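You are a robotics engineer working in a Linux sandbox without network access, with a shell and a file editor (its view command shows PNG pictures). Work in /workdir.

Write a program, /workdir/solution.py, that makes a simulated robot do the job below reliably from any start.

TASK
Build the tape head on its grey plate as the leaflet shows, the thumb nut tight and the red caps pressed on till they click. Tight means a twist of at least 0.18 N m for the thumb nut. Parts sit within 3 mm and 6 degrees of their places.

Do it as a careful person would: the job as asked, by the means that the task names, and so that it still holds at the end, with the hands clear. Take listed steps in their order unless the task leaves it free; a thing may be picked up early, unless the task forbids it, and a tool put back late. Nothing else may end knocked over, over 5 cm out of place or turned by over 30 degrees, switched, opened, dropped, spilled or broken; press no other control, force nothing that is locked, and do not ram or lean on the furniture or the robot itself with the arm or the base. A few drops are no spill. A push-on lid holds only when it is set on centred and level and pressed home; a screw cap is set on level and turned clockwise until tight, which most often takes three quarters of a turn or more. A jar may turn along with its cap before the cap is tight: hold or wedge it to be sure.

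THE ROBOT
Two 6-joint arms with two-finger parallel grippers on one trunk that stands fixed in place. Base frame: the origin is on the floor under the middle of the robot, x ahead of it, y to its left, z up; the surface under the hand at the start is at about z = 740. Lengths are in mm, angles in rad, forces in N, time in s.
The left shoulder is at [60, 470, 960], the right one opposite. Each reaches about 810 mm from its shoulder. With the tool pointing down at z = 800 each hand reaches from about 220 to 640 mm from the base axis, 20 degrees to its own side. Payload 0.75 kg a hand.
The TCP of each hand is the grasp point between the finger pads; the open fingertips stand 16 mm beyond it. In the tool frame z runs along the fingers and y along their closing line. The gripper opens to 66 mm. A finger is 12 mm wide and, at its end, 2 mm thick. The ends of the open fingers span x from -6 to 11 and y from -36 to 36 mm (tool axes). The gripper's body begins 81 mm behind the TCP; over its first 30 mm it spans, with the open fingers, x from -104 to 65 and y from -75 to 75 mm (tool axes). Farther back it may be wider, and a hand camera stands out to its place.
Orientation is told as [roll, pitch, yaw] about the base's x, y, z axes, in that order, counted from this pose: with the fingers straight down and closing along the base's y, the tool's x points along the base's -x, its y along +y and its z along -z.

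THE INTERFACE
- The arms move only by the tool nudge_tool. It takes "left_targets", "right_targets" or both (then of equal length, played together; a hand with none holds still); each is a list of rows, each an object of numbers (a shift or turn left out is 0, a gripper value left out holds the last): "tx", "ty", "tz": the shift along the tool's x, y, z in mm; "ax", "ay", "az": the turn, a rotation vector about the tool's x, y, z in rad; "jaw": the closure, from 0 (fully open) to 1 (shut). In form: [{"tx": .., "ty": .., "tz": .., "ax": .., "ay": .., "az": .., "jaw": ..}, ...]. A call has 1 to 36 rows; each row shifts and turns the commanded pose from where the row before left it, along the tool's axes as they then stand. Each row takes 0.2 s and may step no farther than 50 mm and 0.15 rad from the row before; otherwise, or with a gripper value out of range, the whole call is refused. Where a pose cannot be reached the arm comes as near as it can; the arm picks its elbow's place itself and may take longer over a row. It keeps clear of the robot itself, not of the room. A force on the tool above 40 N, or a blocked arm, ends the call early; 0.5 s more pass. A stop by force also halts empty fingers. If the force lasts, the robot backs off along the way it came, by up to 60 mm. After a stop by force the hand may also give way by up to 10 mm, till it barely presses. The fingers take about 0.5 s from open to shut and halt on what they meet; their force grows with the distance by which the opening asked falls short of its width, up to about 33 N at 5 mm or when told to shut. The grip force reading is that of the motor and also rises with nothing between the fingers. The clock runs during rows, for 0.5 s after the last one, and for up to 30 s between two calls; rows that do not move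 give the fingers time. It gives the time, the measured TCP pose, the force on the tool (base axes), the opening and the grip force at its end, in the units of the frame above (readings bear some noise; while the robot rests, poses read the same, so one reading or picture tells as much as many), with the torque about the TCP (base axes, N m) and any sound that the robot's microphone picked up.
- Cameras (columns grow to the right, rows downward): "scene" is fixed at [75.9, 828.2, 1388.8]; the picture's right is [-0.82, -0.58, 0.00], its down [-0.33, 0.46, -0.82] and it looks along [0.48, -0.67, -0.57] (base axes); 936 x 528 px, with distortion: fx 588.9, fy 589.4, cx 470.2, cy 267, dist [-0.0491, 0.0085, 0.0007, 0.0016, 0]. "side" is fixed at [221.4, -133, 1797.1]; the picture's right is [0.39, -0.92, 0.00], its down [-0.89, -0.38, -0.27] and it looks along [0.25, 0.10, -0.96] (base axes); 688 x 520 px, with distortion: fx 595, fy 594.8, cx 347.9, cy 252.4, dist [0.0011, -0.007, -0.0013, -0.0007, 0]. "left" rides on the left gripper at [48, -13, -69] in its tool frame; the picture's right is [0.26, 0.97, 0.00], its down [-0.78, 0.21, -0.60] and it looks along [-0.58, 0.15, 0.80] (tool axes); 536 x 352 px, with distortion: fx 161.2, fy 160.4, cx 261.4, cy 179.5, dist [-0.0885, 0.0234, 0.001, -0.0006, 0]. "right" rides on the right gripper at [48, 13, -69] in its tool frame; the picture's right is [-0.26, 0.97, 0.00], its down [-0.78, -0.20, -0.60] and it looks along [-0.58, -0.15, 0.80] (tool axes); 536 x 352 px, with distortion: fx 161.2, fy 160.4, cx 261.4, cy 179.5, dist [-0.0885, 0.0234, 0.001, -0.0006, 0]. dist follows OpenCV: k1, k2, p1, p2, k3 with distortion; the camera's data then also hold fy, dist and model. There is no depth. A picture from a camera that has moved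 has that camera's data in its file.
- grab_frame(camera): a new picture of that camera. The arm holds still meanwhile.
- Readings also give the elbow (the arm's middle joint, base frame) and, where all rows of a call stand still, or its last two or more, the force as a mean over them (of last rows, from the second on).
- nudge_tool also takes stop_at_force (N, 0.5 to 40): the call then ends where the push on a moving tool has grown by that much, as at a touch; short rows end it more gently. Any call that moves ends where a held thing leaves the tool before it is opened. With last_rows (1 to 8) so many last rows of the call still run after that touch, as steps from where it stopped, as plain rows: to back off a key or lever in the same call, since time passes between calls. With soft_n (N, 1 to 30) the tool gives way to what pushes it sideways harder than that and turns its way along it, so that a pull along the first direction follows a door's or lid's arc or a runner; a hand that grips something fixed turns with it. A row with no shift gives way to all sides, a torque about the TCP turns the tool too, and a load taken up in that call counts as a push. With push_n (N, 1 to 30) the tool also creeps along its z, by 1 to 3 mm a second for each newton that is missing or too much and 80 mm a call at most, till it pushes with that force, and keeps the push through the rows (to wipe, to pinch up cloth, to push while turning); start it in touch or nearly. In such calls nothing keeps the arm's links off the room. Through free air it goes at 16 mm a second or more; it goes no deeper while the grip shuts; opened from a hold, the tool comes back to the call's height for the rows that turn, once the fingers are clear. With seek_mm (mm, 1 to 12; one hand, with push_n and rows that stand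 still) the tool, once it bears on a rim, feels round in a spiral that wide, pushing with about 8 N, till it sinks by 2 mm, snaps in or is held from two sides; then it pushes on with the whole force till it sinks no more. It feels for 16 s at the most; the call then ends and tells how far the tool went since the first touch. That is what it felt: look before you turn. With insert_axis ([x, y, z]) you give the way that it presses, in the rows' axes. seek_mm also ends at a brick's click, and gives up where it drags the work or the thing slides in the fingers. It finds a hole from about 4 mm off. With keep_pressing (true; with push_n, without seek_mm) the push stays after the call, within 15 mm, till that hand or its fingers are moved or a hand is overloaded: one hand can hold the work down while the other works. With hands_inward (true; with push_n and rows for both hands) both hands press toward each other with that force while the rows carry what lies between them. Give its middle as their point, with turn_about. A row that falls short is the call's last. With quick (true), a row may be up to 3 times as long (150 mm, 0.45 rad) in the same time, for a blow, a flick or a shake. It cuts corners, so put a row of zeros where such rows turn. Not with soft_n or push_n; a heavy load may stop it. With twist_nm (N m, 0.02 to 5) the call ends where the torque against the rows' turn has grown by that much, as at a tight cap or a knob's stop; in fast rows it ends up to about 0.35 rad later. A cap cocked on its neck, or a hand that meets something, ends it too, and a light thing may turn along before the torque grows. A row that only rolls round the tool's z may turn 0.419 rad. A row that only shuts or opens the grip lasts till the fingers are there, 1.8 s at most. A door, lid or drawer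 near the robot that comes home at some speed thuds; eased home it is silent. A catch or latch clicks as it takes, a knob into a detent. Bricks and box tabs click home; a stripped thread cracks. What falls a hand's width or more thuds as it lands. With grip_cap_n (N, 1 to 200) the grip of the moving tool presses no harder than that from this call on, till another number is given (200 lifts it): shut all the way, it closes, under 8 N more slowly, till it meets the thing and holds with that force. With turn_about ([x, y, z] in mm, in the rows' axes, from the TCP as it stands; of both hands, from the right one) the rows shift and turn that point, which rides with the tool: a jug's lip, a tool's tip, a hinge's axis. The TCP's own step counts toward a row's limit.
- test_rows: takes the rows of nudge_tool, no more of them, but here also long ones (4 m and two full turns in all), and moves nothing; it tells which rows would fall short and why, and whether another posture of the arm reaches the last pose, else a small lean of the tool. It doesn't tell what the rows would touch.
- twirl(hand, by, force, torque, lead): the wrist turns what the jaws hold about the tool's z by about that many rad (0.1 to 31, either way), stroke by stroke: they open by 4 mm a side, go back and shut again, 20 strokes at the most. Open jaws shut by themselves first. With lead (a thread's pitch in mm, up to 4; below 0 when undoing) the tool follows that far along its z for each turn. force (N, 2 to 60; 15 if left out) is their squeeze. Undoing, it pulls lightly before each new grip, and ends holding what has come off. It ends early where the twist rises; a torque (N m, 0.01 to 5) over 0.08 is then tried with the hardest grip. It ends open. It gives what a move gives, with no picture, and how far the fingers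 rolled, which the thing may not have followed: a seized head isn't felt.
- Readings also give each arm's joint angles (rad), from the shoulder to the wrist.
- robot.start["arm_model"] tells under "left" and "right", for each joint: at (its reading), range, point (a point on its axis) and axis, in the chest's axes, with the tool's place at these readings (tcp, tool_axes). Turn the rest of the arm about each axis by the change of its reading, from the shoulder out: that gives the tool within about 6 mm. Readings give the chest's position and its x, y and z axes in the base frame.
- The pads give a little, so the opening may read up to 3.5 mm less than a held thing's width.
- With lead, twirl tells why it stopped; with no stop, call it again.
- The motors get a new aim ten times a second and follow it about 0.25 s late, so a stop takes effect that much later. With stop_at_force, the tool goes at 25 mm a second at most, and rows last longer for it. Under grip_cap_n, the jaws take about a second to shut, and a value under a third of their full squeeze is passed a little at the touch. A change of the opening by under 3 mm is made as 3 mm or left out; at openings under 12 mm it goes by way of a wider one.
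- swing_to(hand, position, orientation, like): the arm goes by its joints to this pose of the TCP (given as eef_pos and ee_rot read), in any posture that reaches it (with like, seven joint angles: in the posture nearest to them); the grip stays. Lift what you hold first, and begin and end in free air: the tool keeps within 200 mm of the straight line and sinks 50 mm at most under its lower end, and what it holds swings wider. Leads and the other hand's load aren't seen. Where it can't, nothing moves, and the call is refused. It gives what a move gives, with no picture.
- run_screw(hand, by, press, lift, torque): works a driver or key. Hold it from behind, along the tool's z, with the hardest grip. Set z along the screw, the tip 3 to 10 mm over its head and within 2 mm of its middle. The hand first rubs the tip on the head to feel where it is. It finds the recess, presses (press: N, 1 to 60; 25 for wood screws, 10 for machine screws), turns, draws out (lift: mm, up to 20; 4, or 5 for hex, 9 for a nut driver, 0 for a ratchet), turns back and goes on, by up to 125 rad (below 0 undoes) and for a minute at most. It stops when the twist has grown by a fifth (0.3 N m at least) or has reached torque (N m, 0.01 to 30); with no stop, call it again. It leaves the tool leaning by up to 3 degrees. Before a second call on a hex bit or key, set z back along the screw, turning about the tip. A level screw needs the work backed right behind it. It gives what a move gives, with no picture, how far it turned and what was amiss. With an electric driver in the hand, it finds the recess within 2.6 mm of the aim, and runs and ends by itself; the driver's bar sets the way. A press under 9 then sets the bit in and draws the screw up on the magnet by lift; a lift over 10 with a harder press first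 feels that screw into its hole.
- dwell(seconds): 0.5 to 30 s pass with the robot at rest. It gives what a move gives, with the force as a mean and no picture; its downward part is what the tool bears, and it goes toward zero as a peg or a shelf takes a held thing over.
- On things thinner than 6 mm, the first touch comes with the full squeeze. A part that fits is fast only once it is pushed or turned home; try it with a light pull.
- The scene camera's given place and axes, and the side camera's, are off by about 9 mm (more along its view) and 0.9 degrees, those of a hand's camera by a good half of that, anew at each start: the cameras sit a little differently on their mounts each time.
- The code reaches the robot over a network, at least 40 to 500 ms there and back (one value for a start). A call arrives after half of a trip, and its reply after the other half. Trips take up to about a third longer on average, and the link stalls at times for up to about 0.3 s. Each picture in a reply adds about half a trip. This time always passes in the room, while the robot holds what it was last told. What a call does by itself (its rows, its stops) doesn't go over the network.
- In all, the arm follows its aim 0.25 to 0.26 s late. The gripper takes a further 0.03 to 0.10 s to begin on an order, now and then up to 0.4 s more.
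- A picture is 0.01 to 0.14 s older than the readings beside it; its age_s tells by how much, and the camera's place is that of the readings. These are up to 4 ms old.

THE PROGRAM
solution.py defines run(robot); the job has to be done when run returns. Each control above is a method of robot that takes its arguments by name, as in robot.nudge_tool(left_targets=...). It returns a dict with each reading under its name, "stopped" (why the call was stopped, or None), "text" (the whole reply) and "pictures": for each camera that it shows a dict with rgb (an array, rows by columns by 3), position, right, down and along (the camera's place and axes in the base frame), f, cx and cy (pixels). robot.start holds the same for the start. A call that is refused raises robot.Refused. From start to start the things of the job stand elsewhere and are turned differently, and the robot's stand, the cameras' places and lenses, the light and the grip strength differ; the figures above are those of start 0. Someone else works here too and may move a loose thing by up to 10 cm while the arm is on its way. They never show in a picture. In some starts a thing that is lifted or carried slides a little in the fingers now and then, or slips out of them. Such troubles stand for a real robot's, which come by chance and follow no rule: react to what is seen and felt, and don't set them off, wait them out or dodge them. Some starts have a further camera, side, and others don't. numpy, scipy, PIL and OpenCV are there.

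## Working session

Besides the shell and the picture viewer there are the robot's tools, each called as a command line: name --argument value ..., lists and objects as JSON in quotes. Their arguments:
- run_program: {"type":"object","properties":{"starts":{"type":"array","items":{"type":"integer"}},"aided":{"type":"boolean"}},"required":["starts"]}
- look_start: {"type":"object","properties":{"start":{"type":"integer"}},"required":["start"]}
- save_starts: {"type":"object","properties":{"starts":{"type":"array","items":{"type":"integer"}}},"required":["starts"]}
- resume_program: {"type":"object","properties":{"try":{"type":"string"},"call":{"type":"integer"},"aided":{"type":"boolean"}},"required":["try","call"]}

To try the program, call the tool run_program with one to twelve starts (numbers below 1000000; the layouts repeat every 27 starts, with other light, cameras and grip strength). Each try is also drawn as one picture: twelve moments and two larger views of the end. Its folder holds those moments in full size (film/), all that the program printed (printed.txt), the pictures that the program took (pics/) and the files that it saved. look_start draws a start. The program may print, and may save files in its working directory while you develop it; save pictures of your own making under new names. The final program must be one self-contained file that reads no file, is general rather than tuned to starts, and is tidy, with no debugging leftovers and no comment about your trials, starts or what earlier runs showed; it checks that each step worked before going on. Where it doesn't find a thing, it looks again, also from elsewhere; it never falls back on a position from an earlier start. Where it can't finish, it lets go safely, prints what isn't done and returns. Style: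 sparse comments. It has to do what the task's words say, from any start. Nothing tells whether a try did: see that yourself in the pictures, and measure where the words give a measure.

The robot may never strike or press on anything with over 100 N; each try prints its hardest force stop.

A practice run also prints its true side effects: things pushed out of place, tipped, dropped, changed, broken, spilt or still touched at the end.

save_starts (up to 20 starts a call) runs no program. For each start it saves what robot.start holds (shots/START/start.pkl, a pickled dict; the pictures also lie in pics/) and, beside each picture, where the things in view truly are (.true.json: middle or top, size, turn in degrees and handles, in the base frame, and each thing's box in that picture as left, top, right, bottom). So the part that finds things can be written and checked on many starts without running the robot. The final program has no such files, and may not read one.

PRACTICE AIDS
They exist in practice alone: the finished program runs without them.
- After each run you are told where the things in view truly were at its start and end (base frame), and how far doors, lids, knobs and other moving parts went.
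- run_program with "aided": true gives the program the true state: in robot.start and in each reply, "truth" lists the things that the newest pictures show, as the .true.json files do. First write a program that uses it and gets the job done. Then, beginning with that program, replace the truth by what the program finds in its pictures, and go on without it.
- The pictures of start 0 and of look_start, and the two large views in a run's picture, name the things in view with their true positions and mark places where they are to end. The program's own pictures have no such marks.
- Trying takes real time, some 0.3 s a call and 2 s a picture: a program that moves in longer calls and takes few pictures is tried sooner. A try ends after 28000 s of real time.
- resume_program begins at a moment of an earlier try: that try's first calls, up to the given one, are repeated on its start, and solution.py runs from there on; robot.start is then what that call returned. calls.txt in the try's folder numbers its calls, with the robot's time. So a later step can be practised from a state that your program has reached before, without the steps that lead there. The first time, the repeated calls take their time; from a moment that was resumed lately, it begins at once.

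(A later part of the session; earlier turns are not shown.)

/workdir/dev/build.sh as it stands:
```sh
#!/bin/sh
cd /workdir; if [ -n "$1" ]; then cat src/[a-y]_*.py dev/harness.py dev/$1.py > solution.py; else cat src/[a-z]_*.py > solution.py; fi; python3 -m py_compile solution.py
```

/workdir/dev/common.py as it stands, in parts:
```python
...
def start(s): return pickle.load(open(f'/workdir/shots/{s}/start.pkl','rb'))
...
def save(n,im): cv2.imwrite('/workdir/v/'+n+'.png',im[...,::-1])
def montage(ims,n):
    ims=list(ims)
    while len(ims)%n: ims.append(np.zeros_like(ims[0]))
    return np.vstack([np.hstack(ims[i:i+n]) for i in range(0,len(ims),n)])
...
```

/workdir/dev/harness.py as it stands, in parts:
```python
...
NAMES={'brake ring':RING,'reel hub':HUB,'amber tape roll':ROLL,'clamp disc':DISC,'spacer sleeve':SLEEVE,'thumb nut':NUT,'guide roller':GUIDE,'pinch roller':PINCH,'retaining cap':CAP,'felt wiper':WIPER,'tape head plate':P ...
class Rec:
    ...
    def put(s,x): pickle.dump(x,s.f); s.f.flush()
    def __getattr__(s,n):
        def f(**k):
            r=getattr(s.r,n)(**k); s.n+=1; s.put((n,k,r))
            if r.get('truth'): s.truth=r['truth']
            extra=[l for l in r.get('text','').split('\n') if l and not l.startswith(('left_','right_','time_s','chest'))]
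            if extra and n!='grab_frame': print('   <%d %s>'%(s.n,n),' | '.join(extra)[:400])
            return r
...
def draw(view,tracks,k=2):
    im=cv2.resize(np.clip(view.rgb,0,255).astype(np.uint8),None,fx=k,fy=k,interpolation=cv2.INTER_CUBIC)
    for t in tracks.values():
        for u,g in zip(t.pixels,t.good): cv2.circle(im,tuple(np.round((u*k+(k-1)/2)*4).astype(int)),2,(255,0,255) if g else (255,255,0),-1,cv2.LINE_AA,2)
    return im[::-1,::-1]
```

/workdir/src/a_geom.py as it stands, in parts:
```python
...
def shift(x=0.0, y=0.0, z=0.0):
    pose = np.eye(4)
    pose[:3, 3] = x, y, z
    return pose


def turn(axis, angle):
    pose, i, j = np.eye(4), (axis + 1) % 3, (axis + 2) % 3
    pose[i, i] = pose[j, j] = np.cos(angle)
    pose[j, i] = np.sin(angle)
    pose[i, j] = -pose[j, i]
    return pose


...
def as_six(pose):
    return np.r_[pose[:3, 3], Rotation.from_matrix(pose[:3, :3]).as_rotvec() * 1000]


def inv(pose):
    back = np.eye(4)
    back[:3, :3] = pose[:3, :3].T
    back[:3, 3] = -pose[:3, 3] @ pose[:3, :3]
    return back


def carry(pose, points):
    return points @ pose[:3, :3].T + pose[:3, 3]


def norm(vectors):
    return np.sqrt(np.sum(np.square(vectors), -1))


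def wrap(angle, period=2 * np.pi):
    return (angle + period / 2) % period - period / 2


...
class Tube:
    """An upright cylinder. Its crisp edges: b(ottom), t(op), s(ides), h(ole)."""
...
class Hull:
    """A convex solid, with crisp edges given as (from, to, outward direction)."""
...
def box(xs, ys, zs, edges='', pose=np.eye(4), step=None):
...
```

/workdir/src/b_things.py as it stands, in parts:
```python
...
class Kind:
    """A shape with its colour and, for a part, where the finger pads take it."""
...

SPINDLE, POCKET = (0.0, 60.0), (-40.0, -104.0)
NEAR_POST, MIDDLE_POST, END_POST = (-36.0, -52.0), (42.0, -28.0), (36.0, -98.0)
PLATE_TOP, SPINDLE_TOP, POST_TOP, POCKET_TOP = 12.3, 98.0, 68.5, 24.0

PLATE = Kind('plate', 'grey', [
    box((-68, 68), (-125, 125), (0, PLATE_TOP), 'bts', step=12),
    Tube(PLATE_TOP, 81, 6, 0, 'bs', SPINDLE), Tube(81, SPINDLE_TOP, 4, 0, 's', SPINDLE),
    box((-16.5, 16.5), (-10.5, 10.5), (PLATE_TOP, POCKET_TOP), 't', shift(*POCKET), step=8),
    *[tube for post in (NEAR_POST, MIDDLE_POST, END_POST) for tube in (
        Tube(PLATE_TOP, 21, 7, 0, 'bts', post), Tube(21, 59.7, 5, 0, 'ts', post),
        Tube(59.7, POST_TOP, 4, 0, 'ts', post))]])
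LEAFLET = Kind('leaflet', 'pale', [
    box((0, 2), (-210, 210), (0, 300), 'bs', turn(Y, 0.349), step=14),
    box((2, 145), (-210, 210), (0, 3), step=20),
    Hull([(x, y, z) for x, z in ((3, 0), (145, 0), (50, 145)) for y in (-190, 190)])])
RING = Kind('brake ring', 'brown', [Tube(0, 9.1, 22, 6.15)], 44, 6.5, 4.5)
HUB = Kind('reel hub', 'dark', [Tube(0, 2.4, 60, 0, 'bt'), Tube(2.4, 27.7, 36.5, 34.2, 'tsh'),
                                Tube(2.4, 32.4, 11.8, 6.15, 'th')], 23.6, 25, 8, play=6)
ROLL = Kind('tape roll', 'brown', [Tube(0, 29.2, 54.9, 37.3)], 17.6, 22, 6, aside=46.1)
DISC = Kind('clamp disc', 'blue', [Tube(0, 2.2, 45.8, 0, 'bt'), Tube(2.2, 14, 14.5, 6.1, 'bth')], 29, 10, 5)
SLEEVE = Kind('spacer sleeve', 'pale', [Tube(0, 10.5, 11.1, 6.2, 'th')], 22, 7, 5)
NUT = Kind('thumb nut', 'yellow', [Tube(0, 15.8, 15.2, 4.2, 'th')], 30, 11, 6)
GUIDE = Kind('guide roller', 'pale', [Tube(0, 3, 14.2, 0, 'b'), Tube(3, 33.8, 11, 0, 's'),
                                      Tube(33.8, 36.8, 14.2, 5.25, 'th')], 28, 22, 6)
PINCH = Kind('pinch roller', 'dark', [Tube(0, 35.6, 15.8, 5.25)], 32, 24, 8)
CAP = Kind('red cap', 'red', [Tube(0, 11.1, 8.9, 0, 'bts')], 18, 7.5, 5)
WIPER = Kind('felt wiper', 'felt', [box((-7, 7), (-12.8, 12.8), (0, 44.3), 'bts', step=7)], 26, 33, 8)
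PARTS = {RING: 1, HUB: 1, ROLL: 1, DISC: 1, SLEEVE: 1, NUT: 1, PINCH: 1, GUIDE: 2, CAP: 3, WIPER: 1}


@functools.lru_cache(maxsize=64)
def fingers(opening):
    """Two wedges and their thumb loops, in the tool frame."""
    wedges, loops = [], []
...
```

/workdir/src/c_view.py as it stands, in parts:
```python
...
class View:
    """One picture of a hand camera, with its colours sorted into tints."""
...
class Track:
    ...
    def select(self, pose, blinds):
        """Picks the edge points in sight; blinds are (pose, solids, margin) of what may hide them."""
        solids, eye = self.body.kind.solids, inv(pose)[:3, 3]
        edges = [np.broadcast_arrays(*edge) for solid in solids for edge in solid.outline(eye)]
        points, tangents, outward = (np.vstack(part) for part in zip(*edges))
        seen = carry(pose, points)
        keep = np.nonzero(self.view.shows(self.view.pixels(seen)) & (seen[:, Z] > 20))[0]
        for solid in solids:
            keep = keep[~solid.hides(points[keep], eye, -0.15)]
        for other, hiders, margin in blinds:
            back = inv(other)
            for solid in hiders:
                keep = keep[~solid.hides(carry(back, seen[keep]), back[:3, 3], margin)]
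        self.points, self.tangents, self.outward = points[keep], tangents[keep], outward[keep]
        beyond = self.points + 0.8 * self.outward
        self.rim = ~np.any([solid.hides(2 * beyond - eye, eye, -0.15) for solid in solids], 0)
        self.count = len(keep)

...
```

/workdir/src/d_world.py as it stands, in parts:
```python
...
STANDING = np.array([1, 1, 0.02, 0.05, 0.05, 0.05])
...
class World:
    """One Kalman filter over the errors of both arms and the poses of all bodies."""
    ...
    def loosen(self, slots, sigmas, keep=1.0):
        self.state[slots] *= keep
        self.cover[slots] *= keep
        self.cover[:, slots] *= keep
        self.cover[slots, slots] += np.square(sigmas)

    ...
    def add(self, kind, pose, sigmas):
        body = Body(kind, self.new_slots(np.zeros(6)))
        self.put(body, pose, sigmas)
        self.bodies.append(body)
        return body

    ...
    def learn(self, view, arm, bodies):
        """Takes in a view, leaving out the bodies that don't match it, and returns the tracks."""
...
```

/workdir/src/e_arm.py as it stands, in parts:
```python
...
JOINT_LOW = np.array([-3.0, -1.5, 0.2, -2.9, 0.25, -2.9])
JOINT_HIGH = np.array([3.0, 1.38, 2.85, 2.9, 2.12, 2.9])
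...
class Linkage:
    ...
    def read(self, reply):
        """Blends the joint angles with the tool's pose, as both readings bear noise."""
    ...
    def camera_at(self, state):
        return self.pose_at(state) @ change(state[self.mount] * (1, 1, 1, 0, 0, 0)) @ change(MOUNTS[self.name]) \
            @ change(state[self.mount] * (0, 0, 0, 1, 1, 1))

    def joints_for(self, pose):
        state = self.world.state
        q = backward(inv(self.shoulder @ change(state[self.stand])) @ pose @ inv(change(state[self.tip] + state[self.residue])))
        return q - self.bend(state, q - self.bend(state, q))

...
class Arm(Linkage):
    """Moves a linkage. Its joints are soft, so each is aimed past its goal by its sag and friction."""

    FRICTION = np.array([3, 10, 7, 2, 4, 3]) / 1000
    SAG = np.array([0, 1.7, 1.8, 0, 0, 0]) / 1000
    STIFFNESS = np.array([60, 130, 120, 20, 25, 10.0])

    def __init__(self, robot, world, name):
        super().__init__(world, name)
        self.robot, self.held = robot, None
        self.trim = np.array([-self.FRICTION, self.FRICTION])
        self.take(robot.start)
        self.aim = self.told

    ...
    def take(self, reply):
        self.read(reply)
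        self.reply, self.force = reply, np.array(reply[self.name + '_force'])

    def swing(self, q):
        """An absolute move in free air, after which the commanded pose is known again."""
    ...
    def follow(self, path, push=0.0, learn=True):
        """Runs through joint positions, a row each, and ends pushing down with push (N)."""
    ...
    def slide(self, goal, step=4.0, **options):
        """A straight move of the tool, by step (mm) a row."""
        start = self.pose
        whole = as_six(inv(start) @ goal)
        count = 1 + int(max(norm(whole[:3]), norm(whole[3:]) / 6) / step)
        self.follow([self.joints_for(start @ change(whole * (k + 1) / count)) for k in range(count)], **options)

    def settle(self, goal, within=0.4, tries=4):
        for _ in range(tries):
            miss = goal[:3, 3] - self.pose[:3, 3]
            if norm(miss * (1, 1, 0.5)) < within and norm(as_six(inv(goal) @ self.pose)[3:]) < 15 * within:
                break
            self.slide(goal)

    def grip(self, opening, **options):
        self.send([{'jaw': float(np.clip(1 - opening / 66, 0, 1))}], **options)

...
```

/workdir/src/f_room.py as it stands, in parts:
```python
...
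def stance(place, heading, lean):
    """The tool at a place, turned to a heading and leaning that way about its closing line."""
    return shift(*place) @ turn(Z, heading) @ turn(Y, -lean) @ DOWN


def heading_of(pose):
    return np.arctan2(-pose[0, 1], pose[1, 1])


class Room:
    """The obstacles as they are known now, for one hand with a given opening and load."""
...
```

```bash
cd /workdir; grep -v "allow a turn about the tool's z of: \[2.967, -2.967\]$" runs/008_start1/printed.txt | cut -c1-220; ls runs/008_start1
```

```text
   <3 nudge_tool> left joints allow a turn about the tool's z of: [3.316, -2.793]
4 look  [ 2.19  3.32  1.5  18.96 31.18 -5.39] ring:56/0.99 hub:84/0.96 roll:34/0.87 roller:42/0.88 wiper:6/0.19 plate:82/0.83 leaflet:88/0.85
   <5 nudge_tool> left joints allow a turn about the tool's z of: [3.491, -2.443]
5 go 9 [ 0.73  0.23 -1.27 -0.62  2.88 -0.45] [ -2.79 -10.96  -6.13  -0.83 -11.93  -6.58   3.08   7.43   9.33   5.12   1.02   1.66]
6 look  [-0.68 -0.26 -0.27 -0.68 -0.89 -0.16] ring:31/0.71 hub:60/0.82 roll:66/0.89 roller:54/0.93 wiper:6/0.08 plate:146/0.84 leaflet:38/0.96
   <7 nudge_tool> left joints allow a turn about the tool's z of: [4.014, -2.094]
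7 go 8 [ 1.15  0.16  1.32 -1.21 -0.37  2.85] [ -1.05 -10.86  -7.74  -1.73  -8.51  -6.73   3.73   7.7    5.03   4.78   2.31   1.6 ]
8 look  [ 0.07  0.09 -1.02 -0.3   0.51 -0.78] ring:38/0.85 hub:79/0.88 wiper:72/0.53 cap:29/0.79 plate:145/0.82 leaflet:31/0.75
   <9 nudge_tool> left joints allow a turn about the tool's z of: [3.491, -2.443]
9 go 13 [-0.62 -0.4  -0.51 -2.16 -5.2  -4.12] [ -0.06 -10.4   -7.87  -4.49  -6.93   5.15   6.36   8.92   4.69  -2.59   2.9    6.95]
10 look  [-0.12  0.45  0.37 -0.16 -0.76 -1.55] ring:62/0.96 hub:59/0.88 roll:34/0.85 plate:87/0.71 leaflet:72/0.91
   <11 nudge_tool> left joints allow a turn about the tool's z of: [3.142, -2.967]
11 go 12 [-1.6   2.26 -0.24 -3.97 -4.26 -2.38] [ -1.48 -10.51  -7.03  -9.24  -5.5    8.34   2.57   8.64   6.91  -8.04   3.44  10.14]
   <12 nudge_tool> left joints allow a turn about the tool's z of: [3.142, -2.967]
13 look hover [-0.31 -1.28 -1.38 -0.33 -3.38 -0.19] ring:99/0.88 hub:37/0.74 roll:55/0.96 plate:12/0.00
   <14 nudge_tool> left joints allow a turn about the tool's z of: [3.142, -2.967]
[ 0.76 -0.24  0.8   2.8  -1.01  4.42]
15 look low [-0.14 -0.51 -0.2   0.06 -0.73  0.48] ring:103/0.95 hub:32/0.70 roll:49/0.94
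   <16 nudge_tool> left joints allow a turn about the tool's z of: [3.142, -2.967]
12 [ 0.8  -0.63 -0.07  3.12  3.39  1.09]
   <17 nudge_tool> left joints allow a turn about the tool's z of: [3.142, -2.967]
5 [-0.08  0.87 -0.25 -3.93  0.36 -8.02]
   <18 nudge_tool> left joints allow a turn about the tool's z of: [3.142, -2.967]
0 [ 1.03 -1.08  0.16  5.02  4.58 -1.06]
   <19 nudge_tool> left joints allow a turn about the tool's z of: [3.142, -2.967]
   <20 nudge_tool> left joints allow a turn about the tool's z of: [3.142, -2.967]
   <21 nudge_tool> left joints allow a turn about the tool's z of: [3.142, -2.967]
   <22 nudge_tool> left joints allow a turn about the tool's z of: [3.142, -2.967]
[-0.34  0.22  0.06 -1.97 -1.46 -4.77]
23 look at [-0.17 -0.25 -0.14  0.23 -0.07  0.09] ring:103/0.93 hub:25/0.43 roll:51/0.80
   <24 nudge_tool> left joints allow a turn about the tool's z of: [3.142, -2.967]
grip 40.6 24.2 [-2.29  0.4  -0.1  -1.13 -8.25 -5.04]
25 look gripped [ 0.25  0.16  0.19 -0.21 -0.1   0.42] ring:80/0.73 hub:23/0.47 roll:36/0.81
     held [ 1.39  0.02 -0.04 -0.99  0.16  0.  ] [0.3  0.14 0.32 4.66 9.03 0.05] [([422.0, 450.0, 745.0], 0)]
   <26 nudge_tool> left joints allow a turn about the tool's z of: [3.142, -2.967]
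27 look lifted [-0.33  0.   -0.09 -0.12 -0.68 -0.28] ring:78/0.77 hub:31/0.73 roll:34/0.98
     held [ 1.5   0.04 -0.16 -1.61 -4.71  0.  ] [0.27 0.12 0.3  4.45 7.88 0.05] [([422.0, 448.0, 769.0], 0)]
28 go 22 [ 1.11 -0.38  0.99  5.88 -3.37  3.27] [ -2.46 -16.19 -11.16   1.95  -4.93  -2.3    2.21   7.29   3.32   3.15   4.55  -0.5 ]
29 look over [-0.39 -0.51  0.52  0.59 -0.05  1.44] ring:78/0.75 roll:48/0.76 roller:35/0.51 wiper:20/0.40 plate:126/0.90 leaflet:65/0.83
     held [ 1.65  0.08 -0.3  -1.83 -8.56  0.  ] [0.25 0.12 0.28 4.34 7.2  0.05] [([434.0, 138.0, 862.0], 0)]
12 [ 1.14 -1.15  0.36 -6.34  1.05]
7 [ 0.25 -0.44  0.94 -0.68  2.17]
3 [-0.02 -0.33  0.56 -2.69  1.56]
33 look near [ 0.31 -0.    0.35  0.36  0.25 -0.21] ring:78/0.74 roll:41/0.57 roller:20/0.72 wiper:9/0.00 plate:132/0.89 leaflet:61/0.80
     held [  1.75   0.09  -0.39  -2.14 -11.77   0.  ] [0.24 0.11 0.27 4.22 6.57 0.05] [([434.0, 138.0, 847.0], 0)]
[-0.11 -0.15  0.11 -4.35  4.  ]
settled [ 0.18  0.37  0.43  0.34 -2.07]
38 92 [ 0.41  0.04 -0.36 -0.62 -1.34] [ 2.2 -1.   4.1] 40.6
39 86 [ 0.73 -0.46 -1.06 -0.45 -1.55] [ 1.3 -1.2  2.8] 40.6
40 80 [ 0.25  0.34 -0.77 -0.46 -2.94] [ 1.7 -1.5  3.4] 40.6
41 74 [ 0.57 -0.08 -0.39 -1.5  -1.73] [ 0.7 -2.1  4. ] 40.6
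42 66 [ 0.37  0.34 -0.17 -1.48 -3.04] [ 1.1 -1.8  3.2] 40.6
43 55 [ 0.42 -0.2  -0.24 -2.03 -2.57] [ 1.2 -0.9  2.8] 40.6
44 40 [ 0.12 -0.09 -0.62 -2.02 -1.85] [1.3 0.1 3.8] 40.6
45 30 [ 0.2   0.11  0.08 -1.59  0.43] [ 1.2 -1.1  3.7] 40.6
46 15.3 [ 0.07 -0.1   0.12  2.47  2.71] [-1.   0.3  4.1] 40.6
   <47 nudge_tool> left joints allow a turn about the tool's z of: [3.142, -2.967]
47 12.3 [0.08 0.02 0.39 1.14 2.13] [-1.7  1.5  4.2] 40.6
   <48 nudge_tool> left joints allow a turn about the tool's z of: [3.142, -2.967]
48 9.3 [ 1.16 -0.53  3.1  -4.75  4.  ] [-3.9  5.1 11.6] 40.6
49 look seated [ 0.03 -0.25  0.11  0.42  1.06  0.05] ring:30/0.68 plate:181/0.78 leaflet:39/0.61
     held [  1.77   0.09  -0.42  -2.05 -12.24   0.  ] [0.24 0.11 0.27 4.09 6.14 0.05] [([435.0, 138.0, 759.0], 0)]
   <50 nudge_tool> left joints allow a turn about the tool's z of: [3.142, -2.967]
52 look after [-0.36  0.01  0.21  0.21 -1.24  0.56] ring:42/0.73 roll:42/0.72 roller:20/0.56 wiper:11/0.33 plate:177/0.87 leaflet:95/0.73
[ 0.02 -0.03  0.93  0.04  0.03  0.  ]
   <53 nudge_tool> left joints allow a turn about the tool's z of: [3.142, -2.967]
53 go 14 [ 0.47  1.18  1.15  0.39  2.02 -0.  ] [ -2.75 -21.34 -10.39   3.13  -3.29 -11.39  -0.95   4.14   5.75   5.73   5.94  -6.06]
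   <54 nudge_tool> left joints allow a turn about the tool's z of: [3.142, -2.967]
55 look hover [ 0.15  0.43 -0.16 -0.09  1.55 -1.46] hub:113/0.98 plate:7/0.35 leaflet:51/0.82
   <56 nudge_tool> left joints allow a turn about the tool's z of: [3.142, -2.967]
[ 0.22  0.41  0.27 -1.99  2.82 -6.72]
57 look low [-0.42  0.1  -0.06  0.07 -0.85  0.01] hub:115/0.88 plate:4/0.39 leaflet:54/0.63
   <58 nudge_tool> left joints allow a turn about the tool's z of: [3.142, -2.967]
12 [ 0.07  0.01  0.49  0.25 -5.37  1.22]
   <59 nudge_tool> left joints allow a turn about the tool's z of: [3.142, -2.967]
5 [-0.92 -0.12 -0.38  1.36  1.11  0.52]
   <60 nudge_tool> left joints allow a turn about the tool's z of: [3.142, -2.967]
0 [-0.4   0.44  0.07 -5.7  -0.85  1.72]
   <61 nudge_tool> left joints allow a turn about the tool's z of: [3.142, -2.967]
   <62 nudge_tool> left joints allow a turn about the tool's z of: [3.142, -2.967]
   <63 nudge_tool> left joints allow a turn about the tool's z of: [3.142, -2.967]
   <64 nudge_tool> left joints allow a turn about the tool's z of: [3.142, -2.967]
[-0.1  -0.62 -0.18  3.17 -1.89  7.81]
65 look at [-0.21  0.06  0.44  0.46 -0.53 -0.35] hub:110/0.99 plate:8/0.66 leaflet:49/0.65
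   <66 nudge_tool> left joints allow a turn about the tool's z of: [3.142, -2.967]
grip 22.8 23.9 [ 0.24  0.    0.22 -0.82 -0.56  5.89]
67 look gripped [-0.09 -0.02 -0.14 -0.31 -0.74  0.07] hub:107/0.98 leaflet:45/0.84
     held [-0.24 -0.03  0.14  1.5  -1.91 -0.  ] [0.18 0.1  0.22 2.81 4.97 0.05] [([337.0, 329.0, 757.0], 0)]
   <68 nudge_tool> left joints allow a turn about the tool's z of: [3.142, -2.967]
69 look lifted [-0.12  0.07 -0.16 -0.27 -0.76 -0.13] hub:107/0.93 leaflet:50/0.85
     held [-0.22 -0.02  0.16  1.58 -4.22 -0.  ] [0.18 0.1  0.21 2.49 3.97 0.05] [([336.0, 329.0, 782.0], 0)]
70 go 17 [ 1.54 -0.04 -0.91 -9.03  5.11 -5.37] [  0.94 -20.66  -8.73  -0.82  -3.61  -6.6    2.74   4.82   5.23   6.21   1.18   2.7 ]
71 look over [ 0.12 -0.21  0.13  0.94  0.2   0.51] hub:106/0.84 roll:72/0.82 roller:41/0.90 wiper:19/0.42 plate:87/0.87 leaflet:48/0.91
     held [-0.21 -0.03  0.15  1.8  -4.61 -0.  ] [0.17 0.1  0.21 2.38 3.71 0.05] [([433.0, 139.0, 875.0], 1)]
12 [-0.74  0.78 -1.34  3.6  -6.51]
7 [ 0.66 -0.61  0.72 -3.48  2.85]
3 [ 0.49 -0.54  0.72 -4.59  1.58]
75 look near [ 0.02  0.19  0.04 -0.37 -0.24 -0.78] hub:106/0.90 roll:56/0.69 roller:31/0.86 wiper:12/0.32 plate:91/0.90 leaflet:47/0.89
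     held [-0.21 -0.03  0.13  1.88 -4.62 -0.  ] [0.17 0.1  0.21 2.3  3.5  0.05] [([436.0, 137.0, 858.0], 0)]
[ 0.66 -0.38  0.7  -5.06  1.42]
settled [ 0.26 -0.18  0.28  0.07  3.6 ]
79 92 [ 0.33 -0.02  0.84 -1.52  2.52] [ 1.1 -1.4  4.1] 22.8
80 86 [ 0.48  0.68  0.8  -0.39  1.69] [ 1.6 -1.6  3.5] 22.8
81 80 [0.48 0.74 1.28 0.07 1.35] [ 1.9 -1.5  3.7] 22.8
82 74 [ 0.23  0.51  0.77 -0.27  1.79] [ 2.1 -1.6  3.1] 22.8
83 66 [ 0.3   0.62 -0.12 -0.46  0.06] [0.9 0.4 3. ] 22.8
84 55 [ 0.55  0.38  0.61 -1.44 -0.22] [ 2.2 -1.3  3.5] 22.8
85 40 [ 0.46  0.26  1.48 -1.93 -0.47] [ 1.5 -1.3  2.4] 22.8
86 30 [ 0.11  0.84  0.78 -2.75  0.09] [ 2.2 -2.3  3.5] 22.8
87 25 [ 0.03  0.88  0.91 -0.64 -1.79] [-7.3  6.3  1.2] 22.8
88 22 [-0.02  0.2   1.97  0.13  2.15] [-6.5  5.   4.1] 22.8
89 19 [ 0.52  0.08  4.48 -1.57  1.92] [-5.4  4.  10.6] 22.8
90 look seated [-0.   -0.29  0.1  -0.26  0.47  0.63] hub:96/0.96 roll:4/0.64 plate:131/0.83 leaflet:41/0.68
     held [-0.2  -0.03  0.13  1.98 -4.49 -0.  ] [0.17 0.1  0.21 2.26 3.43 0.05] [([435.0, 138.0, 781.0], 0)]
93 look after [-0.09  0.19 -0.04  0.02 -0.04 -0.14] hub:114/0.87 roll:58/0.71 roller:37/0.89 wiper:17/0.36 plate:136/0.91 leaflet:70/0.78
[ 0.03 -0.04  1.17 -0.07 -0.13  0.  ]
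94 go 15 [ 0.11  1.59 -0.42 -3.69 -2.95 -4.9 ] [ -0.41 -20.8  -10.73  -3.64   1.01  -3.41   1.39   5.01   3.11  -2.42   4.52  -1.61]
96 look  [ 0.27  0.26  0.35 -1.14  1.   -0.23] hub:18/0.62 disc:7/0.41 cap:12/0.77 plate:69/0.76
30 [ 0.84  0.38 29.38] [ 3.2 -1.   3.8] o [-3.58 -9.59  1.67 -0.87  0.09 -2.77] tau [ 0.16 -1.63 -1.86  0.16 -0.37  0.06]
15 [ 0.36 -0.09 14.38] [ 2.3 -0.3  3.9] o [ -2.72 -11.79   3.1   -1.64   0.66   3.46] tau [ 0.31 -1.5  -1.37  0.09 -0.14 -0.01]
8 [0.22 0.03 8.34] [ 2.4 -0.6  4.3] o [ 0.23 -8.12 -1.66 -6.56  7.86  4.39] tau [ 0.18 -1.68 -1.51  0.14 -0.17  0.04]
5 [ 0.58 -0.36  5.12] [-6.4  3.5  3.5] o [  0.87  -9.45 -12.79  -7.78   6.14   7.16] tau [-0.01  0.2   2.63  0.05  1.46  0.05]
3 [-0.11 -0.52  2.84] [ 1.5 -0.7  4.7] o [ -1.08 -10.13   0.58   0.84   6.09  -3.42] tau [-0.   -1.75 -1.3   0.08 -0.09  0.04]
2 [-1.05 -0.02  1.15] [-3.4  2.   2.5] o [ -3.83 -12.11  -3.14   5.08   3.19 -10.22] tau [-0.   -0.08  1.34  0.1   0.8   0.07]
1 [-0.69  0.16  1.15] [-2.1  1.1 -0.5] o [ -3.62 -20.6   -3.27   1.81   1.39  -5.65] tau [ 0.03  0.45  0.94 -0.07  0.27 -0.03]
0 [-0.28 -0.6   0.93] [1.4 1.5 3.1] o [-2.39 -6.99 -3.4   3.    2.73 -7.25] tau [ 0.69 -0.93 -0.49  0.27  0.18  0.03]
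-1 [-0.86  0.07 -1.51] [-1.1 -0.6  4. ] o [ -2.05 -11.09  -4.21   2.8    3.08  -8.79] tau [-0.39 -1.06 -0.15 -0.06  0.35  0.03]
-2 [-0.88  0.12 -1.55] [-1.8  1.5  6.4] o [ -3.15 -11.01  -4.39   2.78   0.31  -8.81] tau [ 0.13 -1.71  0.03  0.09  0.54  0.04]
-3 [-0.83  0.12 -1.54] [-1.9  1.   9.2] o [-3.31 -5.5  -4.88  2.77 -2.45 -8.84] tau [ 0.01 -2.56 -0.34  0.01  0.69 -0.  ]
-5 [-0.68  0.09 -2.01] [-6.4  3.1 15.7] o [-3.52 -1.17 -5.28  2.92 -6.2  -8.72] tau [-0.09 -3.93  0.71 -0.    1.6   0.  ]
-8 [-0.65  0.1  -2.03] [-9.   5.5 25.1] o [ -3.74   7.33  -6.45   2.95 -14.43  -8.78] tau [ 0.26 -6.45  0.77  0.06  2.39 -0.01]
-12 [-0.36  0.01 -2.08] [-17.1   9.3  34.3] o [ -3.9   18.2   -8.26   2.97 -25.73  -8.87] tau [ 0.07 -8.03  3.07  0.03  4.03  0.02]
-16 [-1.07  0.37 -1.57] [-4.2  2.4  9.6] o [ -4.04  31.92  -9.1    3.22 -39.3   -8.78] tau [ 0.09 -2.19  0.76  0.02  1.19 -0.02]
-20 [-0.52  0.29 -2.05] [-8.4  4.9 26.3] o [ -4.1   42.09 -15.05   2.08 -46.95  -7.86] tau [ 0.18 -6.88  0.36  0.03  2.4  -0.02]
Traceback (most recent call last):
  File "solution.py", line 788, in run
    go(L,shift(z=60)@T); L.grip(0); look(L)
    ~~^^^^^^^^^^^^^^^^^
  File "solution.py", line 756, in go
    p=Room(J,a,a.opening,load).route(a.pose,goal); a.follow([a.joints_for(x) for x in p]); print(r.n,'go',len(p),as_six(inv(goal)@a.pose),a.trim.ravel()*1000)
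                                                                                      ^
TypeError: 'NoneType' object is not iterable
calls.txt
film
film.png
log.pkl
o0004.jpg
o0006.jpg
o0008.jpg
o0010.jpg
o0013.jpg
o0015.jpg
o0023.jpg
o0025.jpg
o0027.jpg
o0029.jpg
o0033.jpg
o0049.jpg
o0052.jpg
o0055.jpg
o0057.jpg
o0065.jpg
o0067.jpg
o0069.jpg
o0071.jpg
o0075.jpg
o0090.jpg
o0093.jpg
o0096.jpg
pics
printed.txt
solution.py
```

```bash
cd /workdir/dev; cat > mo.py <<'E'
import sys,cv2,numpy as np
from common import *
run=sys.argv[1]; ims=[cv2.imread(f'/workdir/runs/{run}/o{int(k):04d}.jpg')[100:660,260:800,::-1] for k in sys.argv[2:]]
save('a',montage(ims,3))
E
python3 mo.py 008_start1 23 27 33 49 69 90
```

```text
(no output)
```

View /workdir/v/a.png

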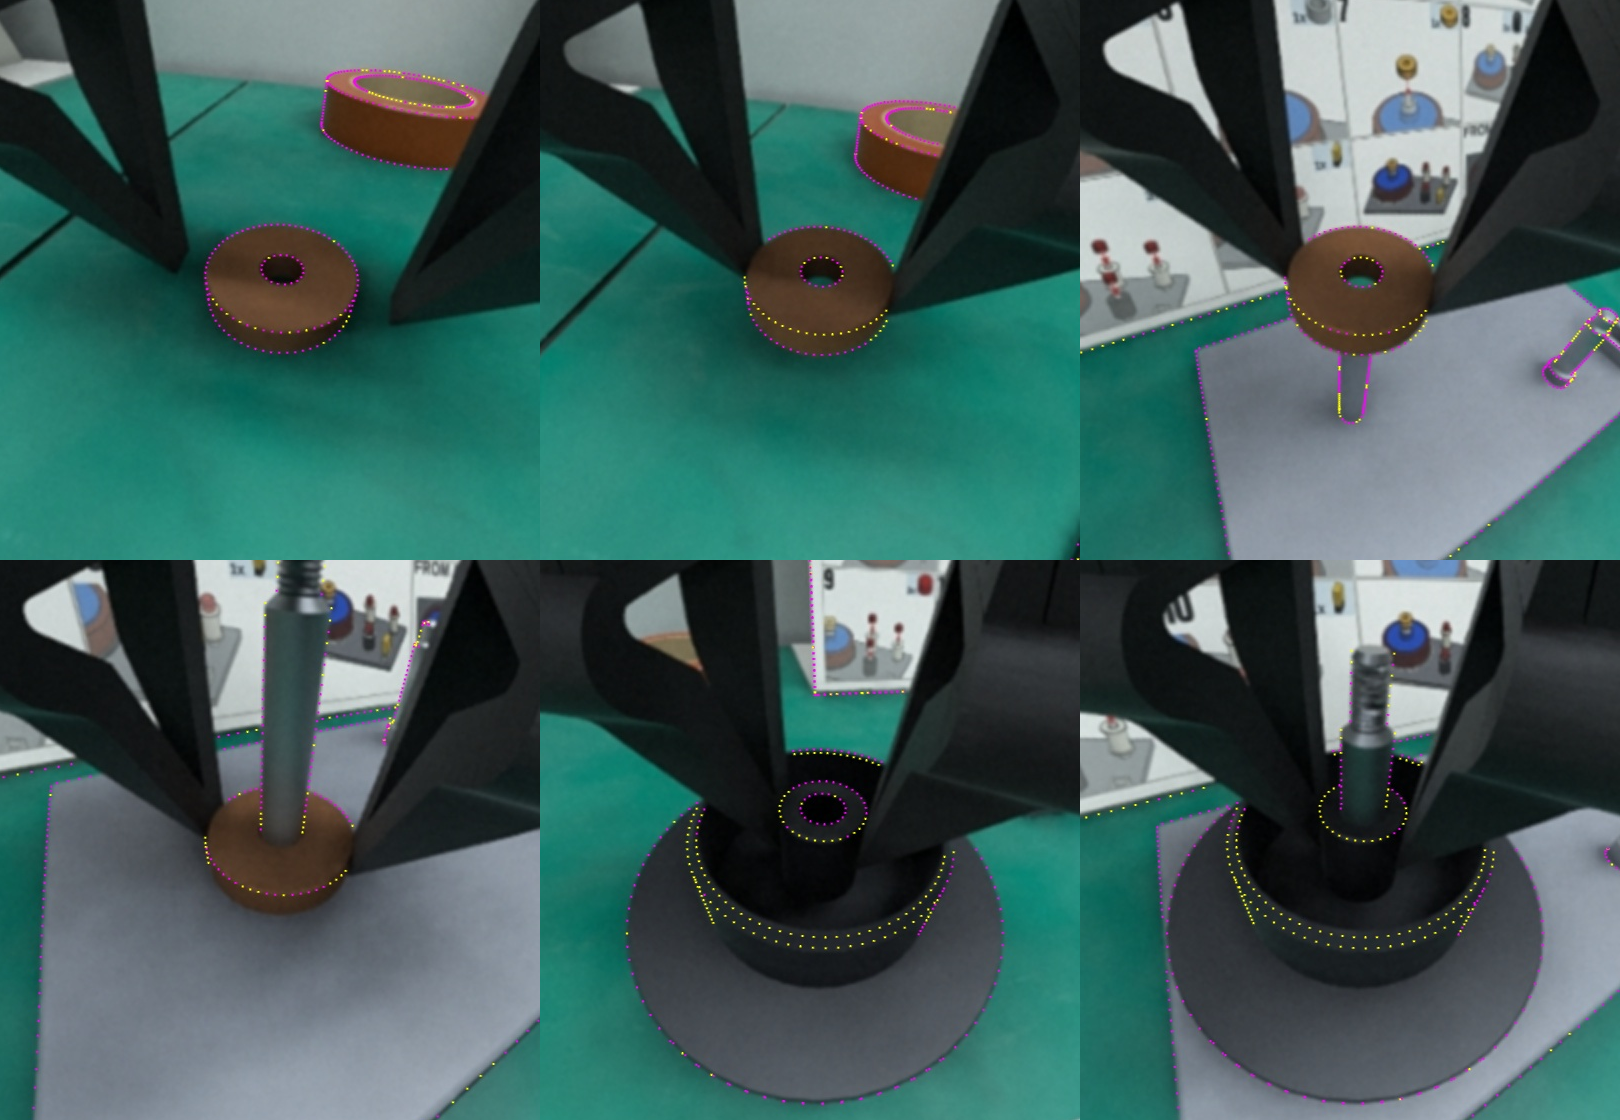

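```bash
cd /workdir/src; python3 - <<'E'
def sub(f,a,b):
    s=open(f).read(); assert a in s,(f,a); open(f,'w').write(s.replace(a,b))
s=open('b_things.py').read()
i=s.index("SPINDLE, POCKET ="); j=s.index("PARTS = {")
s=s[:i]+'''SPINDLE, POCKET = (0.0, 60.0), (-40.0, -104.0)
NEAR_POST, MIDDLE_POST, END_POST = (-36.0, -52.0), (42.0, -28.0), (36.0, -98.0)
MAT, PLATE_TOP, SPINDLE_TOP, POST_TOP, POCKET_TOP = 1.2, 13.7, 98.5, 70.0, 25.3

PLATE = Kind('plate', 'grey', [
    box((-68, 68), (-125, 125), (0, PLATE_TOP), 'bts', step=12),
    Tube(PLATE_TOP, 81, 6, 0, 'bs', SPINDLE), Tube(81, SPINDLE_TOP, 4, 0, 's', SPINDLE),
    box((-16.5, 16.5), (-10.5, 10.5), (PLATE_TOP, POCKET_TOP), 't', shift(*POCKET), step=8),
    *[tube for post in (NEAR_POST, MIDDLE_POST, END_POST) for tube in (
        Tube(PLATE_TOP, 22, 7, 0, 'bts', post), Tube(22, 61, 5, 0, 'ts', post),
        Tube(61, POST_TOP, 4, 0, 'ts', post))]])
LEAFLET = Kind('leaflet', 'pale', [
    box((0, 2), (-210, 210), (0, 300), 'bs', turn(Y, 0.349), step=14),
    box((2, 145), (-210, 210), (0, 3), step=20),
    Hull([(x, y, z) for x, z in ((3, 0), (145, 0), (55, 145)) for y in (-190, 190)])])
RING = Kind('brake ring', 'brown', [Tube(0, 10.2, 22, 6.15)], 44, 7, 4.5)
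HUB = Kind('reel hub', 'dark', [Tube(0, 3.4, 60, 0, 'bt'), Tube(3.4, 29, 36.5, 34.2, 'tsh'),
                                Tube(3.4, 33.7, 11.8, 6.15, 'th')], 23.6, 26, 8, play=6)
ROLL = Kind('tape roll', 'brown', [Tube(0, 30.3, 54.9, 37.3)], 17.6, 25, 5, aside=46.1, play=7)
DISC = Kind('clamp disc', 'blue', [Tube(0, 3.4, 45.8, 0, 'bt'), Tube(3.4, 15.3, 14.5, 6.1, 'bth')], 29, 11, 5)
SLEEVE = Kind('spacer sleeve', 'pale', [Tube(0, 11.8, 11.1, 6.2, 'th')], 22, 7.5, 5)
NUT = Kind('thumb nut', 'yellow', [Tube(0, 17, 15.2, 4.2, 'th')], 30, 12, 6)
GUIDE = Kind('guide roller', 'pale', [Tube(0, 4, 14.2, 0, 'b'), Tube(4, 35, 11, 0, 's'),
                                      Tube(35, 38, 14.2, 5.25, 'th')], 28, 26, 6)
PINCH = Kind('pinch roller', 'dark', [Tube(0, 36.9, 15.8, 5.25)], 32, 25, 8)
CAP = Kind('red cap', 'red', [Tube(0, 12.4, 8.9, 0, 'bts')], 18, 8, 5)
WIPER = Kind('felt wiper', 'felt', [box((-7, 7), (-12.8, 12.8), (0, 45.6), 'bts', step=7)], 26, 34, 8)
'''+s[j:]
s=s.replace('''

@functools''','''

class Site:
    """A part's place on the plate: the heights of its foot when home and where it first meets its pin."""

    def __init__(self, kind, at, seat, entry):
        self.kind, self.at, self.seat, self.entry, self.part = kind, at, seat, entry, None


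def leaflet_steps():
    posts = NEAR_POST, MIDDLE_POST, END_POST
    return [Site(RING, SPINDLE, 14, SPINDLE_TOP), Site(HUB, SPINDLE, 24, SPINDLE_TOP), Site(ROLL, SPINDLE, 27, 53),
            Site(DISC, SPINDLE, 58, SPINDLE_TOP), Site(SLEEVE, SPINDLE, 74, SPINDLE_TOP),
            Site(NUT, SPINDLE, 86, SPINDLE_TOP),
            *[Site(kind, post, 22, POST_TOP) for kind, post in zip((PINCH, GUIDE, GUIDE), posts)],
            *[Site(CAP, post, 61, POST_TOP) for post in posts], Site(WIPER, POCKET, 14, POCKET_TOP)]


@functools''')
open('b_things.py','w').write(s)
sub('c_view.py',"        seen = carry(pose, points)\n        keep","        if not self.body.parent:\n            points[:, Z] = np.maximum(points[:, Z], MAT)\n        seen = carry(pose, points)\n        keep")
sub('e_arm.py',"[60, 130, 120, 20, 25, 10.0]","[100, 240, 230, 40, 110, 20.0]")
E
cat > g_plan.py <<'E'

# ---------------------------------------------------------------- choosing how to hold a part

LEANS = (0.0, 0.15, 0.3, 0.45, 0.6, 0.75, 0.9)
SPINS = (0.0, 0.3, -0.3, 0.6, -0.6, 0.95, -0.95, 1.3, -1.3, 1.7, -1.7)


class Grasp:
    """A way to hold a part; tool is the tool's pose in a frame at the part's foot, facing its heading."""

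    def __init__(self, arm, kind, lean, variant):
        self.arm, self.kind, self.lean = arm, kind, lean
        self.across = kind is WIPER and variant < 0
        self.width = 14 if self.across else kind.width
        self.opening = min(66, self.width + 2 * kind.play)
        floor = 3.4 if kind is DISC else 0
        height = max(kind.grip_height, floor + 2 + kind.depth * np.cos(lean) + 5 * np.sin(lean))
        self.tool = stance((0, kind.aside * variant, height), 0, lean) @ shift(0 if kind is NUT else -2, 0, kind.depth - 16)

    def at(self, place, heading):
        return shift(*place[:3, 3]) @ turn(Z, heading) @ self.tool

    def headings(self, place):
        """Headings to try, each with how far it is turned from the arm's own direction."""
        outward = np.arctan2(*(place[:2, 3] - self.arm.shoulder[:2, 3])[::-1])
        if self.kind is not WIPER:
            return [(outward + spin, spin) for spin in SPINS]
        spin = wrap(np.arctan2(place[1, 0], place[0, 0]) + self.across * np.pi / 2 - outward, np.pi)
        return [(outward + s, s) for s in (spin, spin - np.copysign(np.pi, spin)) if abs(s) < 2.2]

    def best_heading(self, room, place, rises):
        """(cost, heading) for the part at place, and lifted from there by each of the rises."""
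        best = np.inf, None
        for heading, spin in self.headings(place):
            cost = 0.6 * spin ** 2 + (self.lean - 0.15) ** 2
            tools = [shift(z=rise) @ self.at(place, heading) for rise in rises]
            q = np.array([self.arm.joints_for(tool) for tool in tools])
            if np.any(q < JOINT_LOW + (0, 0, 0.22, 0, 0.1, 0)) or np.any(q > JOINT_HIGH - 0.05):
                continue
            cost += 5 * max(0, 0.95 - q[:, 2].min()) ** 2 + 5 * max(0, 0.7 - q[:, 4].min()) ** 2
            if cost < best[0]:
                spare = min(room.spare(tool) for tool in tools)
                if spare > -2:
                    best = min(best, (cost + 1.5 * (max(0, 12 - spare) / 12) ** 2, heading), key=lambda pair: pair[0])
        return best


def grasps(arms, kind, upright=False):
    variants = (1, -1) if kind in (ROLL, WIPER) else (1,)
    return [Grasp(arm, kind, lean, variant) for arm in arms for lean in LEANS[:1 if upright else None] for variant in variants]

E
cat > j_job.py <<'E'

# ---------------------------------------------------------------- the job

class Retry(Exception):
    """A step went wrong in a way that a new attempt may mend."""


class Job:
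    def __init__(self, robot):
        self.robot, self.world = robot, World()
        self.arms = [Arm(robot, self.world, name) for name in ('left', 'right')]
        self.sites, self.plate, self.wall, self.front = leaflet_steps(), None, 2000.0, 0.0
        self.active = None

    def place_of(self, site, height=None):
        pose = self.world.pose(self.plate) @ shift(*site.at, site.seat if height is None else height)
        return pose @ turn(Z, np.pi / 2) if site.kind is WIPER else pose

    def loose(self, kind=None):
        return [body for body in self.world.bodies if body.kind in PARTS and not body.parent and kind in (None, body.kind)]

    # ---- seeing

    def look(self, arm):
        view = arm.view()
        return self.world.learn(view, arm, self.world.bodies)

    # ---- moving

    def home(self, arm):
        return stance((270, 400 * arm.side, 230), 0, 0)

    def use(self, arm):
        """Only one arm is over the work at a time."""
        if self.active not in (None, arm):
            other, self.active = self.active, None
            self.travel(other, self.home(other))
            arm.take(other.reply)
        self.active = arm

    def travel(self, arm, goal):
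        load = (arm.held.kind, inv(arm.pose) @ self.world.pose(arm.held)) if arm.held else None
        route = Room(self, arm, arm.opening, load).route(arm.pose, goal)
        if route is None:
            raise Retry('no clear way')
        arm.follow([arm.joints_for(pose) for pose in route])

    def tool_for(self, arm, place, heading):
        """The tool's pose that stands the held part upright at place."""
        return shift(*place[:3, 3]) @ turn(Z, heading) @ inv(self.world.pose(arm.held)) @ arm.pose

    # ---- planning

    def rate(self, options, place, rises, ignore):
        rooms = {}
        for grasp in options:
            key = grasp.arm, grasp.opening
            rooms[key] = rooms.get(key) or Room(self, *key, ignore=ignore)
            cost, heading = grasp.best_heading(rooms[key], place, rises)
            if heading is not None:
                yield grasp, (cost, heading)

    def free_spots(self, part):
        plate, radius = self.world.pose(self.plate)[:2, 3], part.kind.radius
        cloud = Room(self, self.arms[0], 66, ignore=[part]).cloud
        cloud = cloud[cloud[:, Z] < 60, :2]
        spots = np.array(list(itertools.product(np.arange(self.front + radius + 14, plate[X] + 60, 12),
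                                                np.arange(-240, 240, 15.0))))
        room = np.array([norm(cloud - spot).min() for spot in spots]) - radius
        reach = np.max([norm(spots - arm.shoulder[:2, 3]) - 30 * (arm.side < 0) for arm in self.arms], 0)
        cost = np.where(room > 6, reach + 3 * np.maximum(0, 35 - room) + 3 * np.maximum(0, self.front + radius + 35 - spots[:, X]), np.inf)
        chosen = []
        for k in np.argsort(cost):
            if np.isfinite(cost[k]) and len(chosen) < 8 and all(norm(spots[k] - other) > 35 for other in chosen):
                chosen.append(spots[k])
        return chosen

    def plan(self, part, site):
        """The grasp and heading to pick a part up, and the place and heading to bring it to."""
        kind, here = part.kind, self.world.pose(part)
        lift = site.entry - site.seat
        options = grasps(self.arms, kind)
        picks = dict(self.rate(options, here, (0, 45), [part]))
        fitting = [grasp for grasp in options if kind is not NUT or grasp.lean == 0]
        ends = dict(self.rate(fitting, self.place_of(site), (10 * (kind is ROLL), lift / 2 + 5, lift + 20),
                              [part] + [s.part for s in self.sites if kind is ROLL]))
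        plans = [(picks[grasp][0] + ends[grasp][0], grasp, picks[grasp][1], None, ends[grasp][1])
                 for grasp in picks if grasp in ends]
        if min([plan[0] for plan in plans], default=np.inf) > 3:
            for spot, facing in itertools.product(self.free_spots(part), np.arange(4) * np.pi / 4):
                if kind is not WIPER and facing:
                    continue
                place = shift(*spot) @ turn(Z, facing)
                there = dict(self.rate({*picks, *ends}, place, (0, 45), [part]))
                onward = min([there[grasp][0] + ends[grasp][0] for grasp in ends if grasp in there], default=np.inf)
                plans += [(picks[grasp][0] + there[grasp][0] + onward + 1.5, grasp, picks[grasp][1], place, there[grasp][1])
                          for grasp in picks if grasp in there and np.isfinite(onward)]
        return min(plans, key=lambda plan: plan[0], default=(np.inf,))

    # ---- handling

    def pick(self, part, grasp, heading):
        arm, world = grasp.arm, self.world
        self.use(arm)

        def goal(rise):
            place = world.pose(part)
            facing = heading
            if part.kind is WIPER:
                facing += wrap(np.arctan2(place[1, 0], place[0, 0]) - heading, np.pi / 2)
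            return shift(z=rise) @ grasp.at(place, facing)

        arm.grip(grasp.opening)
        self.travel(arm, goal(45))
        world.loosen(part.slots, 2 * STANDING)
        self.look(arm)
        for rise in (20, 8):
            arm.slide(goal(rise))
        self.look(arm)
        arm.slide(goal(3))
        arm.settle(goal(0), 0.7)
        arm.grip(0)
        if not -5 < arm.opening - grasp.width < 2.5 and part.kind is not GUIDE:
            raise Retry('missed it')
        hold = inv(arm.pose) @ shift(*world.pose(part)[:3, 3]) @ turn(Z, heading_of(arm.pose))
        hold[Y, 3] = (inv(grasp.tool))[Y, 3]
        if grasp.across:
            hold = hold @ turn(Z, -np.pi / 2)
        world.put(part, arm.pose @ hold, (1.5, 0.2, 0.5, 4, 15, 3), arm)
        arm.held = part
        arm.slide(shift(z=20) @ arm.pose)
        self.look(arm)

    def release(self, arm, grasp, pose, sigmas, parent=None, rise=30):
        part, arm.held = arm.held, None
        arm.grip(grasp.opening)
        self.world.put(part, pose, sigmas, parent)
        arm.slide(shift(z=rise) @ arm.pose, step=6)
        return self.look(arm)

    def set_down(self, grasp, place, heading):
        arm, world = grasp.arm, self.world
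        heading -= grasp.across * np.pi / 2
        self.travel(arm, shift(z=20) @ self.tool_for(arm, place, heading))
        self.look(arm)
        for rise in (8, 3, 0, -1):
            arm.slide(shift(z=rise) @ self.tool_for(arm, place, heading), learn=rise > 0)
        self.release(arm, grasp, shift(*world.pose(arm.held)[:2, 3]) @ turn(Z, heading), (2, 2, 0.02, 0.05, 0.05, 30 if grasp.kind is WIPER else 0.05), rise=45)

    def insert(self, grasp, site, heading):
        arm, world, kind = grasp.arm, self.world, site.kind
        part = arm.held
        heading -= grasp.across * np.pi / 2

        def over(height):
            return self.tool_for(arm, self.place_of(site, height), heading)

        def miss(height):
            pose = world.pose(part)
            return np.r_[pose[:3, 3] - self.place_of(site, height)[:3, 3], pose[:2, 2] * 1000]

        self.travel(arm, over(site.entry + 20))
        self.look(arm)
        for rise in (12, 7, 4):
            arm.slide(over(site.entry + rise), step=3)
        self.look(arm)
        arm.settle(over(site.entry + 2))
        print('aligned', miss(site.entry + 2))
        end = site.seat + 8 * (kind is ROLL)
        heights = [h for h in site.entry - np.array([1, 4, 8, 13, 19, 27, 40, 55, 70]) if h > end + 2] + [end, end - 1.5]
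        for height in heights:
            arm.slide(over(height), step=3, learn=False)
            print(height, miss(height), arm.force)
            if miss(height)[Z] > 3:
                break
        if kind is CAP:
            for push in (5, 10, 15, 20, 25, 30):
                arm.follow([arm.joints_for(over(world.pose(part)[Z, 3] - 1))], push=push, learn=False)
                print(push, miss(site.seat), arm.force)
                if 'click' in arm.reply['text']:
                    break
            self.look(arm)
            arm.follow([arm.q], learn=False)
        if kind is NUT:
            self.look(arm)
            arm.held = None
            for _ in range(5):
                arm.take(self.robot.twirl(hand=arm.name, by=20, force=15, torque=0.25, lead=1.25))
                print(arm.q, arm.pose[:3, 3] - self.place_of(site)[:3, 3], arm.opening)
                world.put(part, self.place_of(site), (0.1, 0.1, 5, 1, 1, 0.05), self.plate)
                self.look(arm)
                if 'tight' in arm.reply['text'] or 'twist' in arm.reply['text']:
                    break
            arm.aim = arm.told
            arm.held = part
        self.release(arm, grasp, self.place_of(site), (0.2, 0.2, 2, 3, 3, 0.05), self.plate, rise=site.entry - site.seat + 20)
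        if kind is NUT:
            arm.swing(arm.joints_for(shift(-20, 0, 20) @ arm.pose))
        print('seated', world.state[part.slots])
        site.part = part

    def fill(self, site):
        for _ in range(3):
            plans = [(self.plan(part, site), part) for part in self.loose(site.kind)]
            (cost, grasp, heading, spot, last_heading), part = min(plans, key=lambda pair: pair[0][0])
            print('PLAN', site.kind.name, cost, grasp.arm.name, grasp.lean, grasp.across, heading, None if spot is None else spot[:2, 3], last_heading)
            self.pick(part, grasp, heading)
            if spot is None:
                return self.insert(grasp, site, last_heading)
            self.set_down(grasp, spot, last_heading)

E
cd ../dev; python3 - <<'E'
s=open('harness.py').read()
s=s.replace("not l.startswith(('left_','right_','time_s','chest'))","not l.startswith(('left_','right_','time_s','chest')) and 'joints allow' not in l")
s+='''
def spy(J,r):
    W=J.world; learn=W.learn
    def f(v,a,bodies):
        before=a.pose; tr=learn(v,a,bodies); d=as_six(inv(before)@a.pose)
        print(r.n,'look',a.name,d,' '.join(f'{b.kind.name.split()[-1]}:{t.size:.0f}/{t.match:.2f}' for b,t in tr.items()))
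        if a.held: print('     held',W.state[a.held.slots],'w',a.opening,W.pose(a.held)[:3,3]+[0,0,740+a.held.kind.height/2],[(t['centre'],t['tilt']) for t in r.truth or [] if NAMES.get(t['name']) is a.held.kind])
        cv2.imwrite(f'o{r.n:04d}.jpg',draw(v,tr)[...,::-1])
        pickle.dump(dict(n=r.n,hand=a.name,camera=a.camera_at(W.state),tool=a.pose,opening=a.opening,bodies=[(id(b),b.kind.name,W.pose(b),'held' if isinstance(b.parent,Arm) else 'on' if b.parent else 'free') for b in W.bodies]),r.g); r.g.flush()
        return tr
    W.learn=f; r.g=open('poses.pkl','wb')
'''
open('harness.py','w').write(s)
E
cat > expE.py <<'E'
def run(robot):
    r=Rec(robot); J=Job(r); W=J.world; L,R=J.arms; spy(J,r)
    for a in (L,R): W.learn(View(r.start['pictures'][a.name]),a,[a.jaws])
    for t in r.start['truth']:
        if t['name'] in NAMES:
            k=NAMES[t['name']]; yaw=np.radians(t['yaw']) if k is WIPER else 0
            b=W.add(k,shift(*t['centre'][:2])@turn(Z,yaw),np.array([2,2,.02,.05,.05,20 if k in(WIPER,PLATE) else .05]))
            if k is PLATE: J.plate=b
        elif t['name']=='leaflet' and 0<t['centre'][1]<250:
            W.add(LEAFLET,shift(*t['centre'][:2])@turn(Z,np.radians(t['yaw']+90))@shift(-72.5),np.array([4,4,.5,.05,10,20]))
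    c=W.pose(J.plate)[:3,3]; J.wall=c[0]+248; J.front=c[0]-180
    for a in (L,R): a.swing(a.joints_for(J.home(a)))
    for a,ps in ((R,(((330,-260,200),.3,.3),((c[0]-110,c[1]-150,140),.6,.3),((c[0]-60,c[1]-300,130),.3,.3))),(L,(((330,260,200),-.5,.3),((c[0]-90,c[1]+90,150),-.5,.3),((c[0]-90,c[1]+20,140),0,0)))):
        J.use(a)
        for p in ps: J.travel(a,stance(*p)); J.look(a)
    for s in J.sites: J.fill(s)
    J.travel(J.active,J.home(J.active))
E
./build.sh expE
```

```text
(no output)
```

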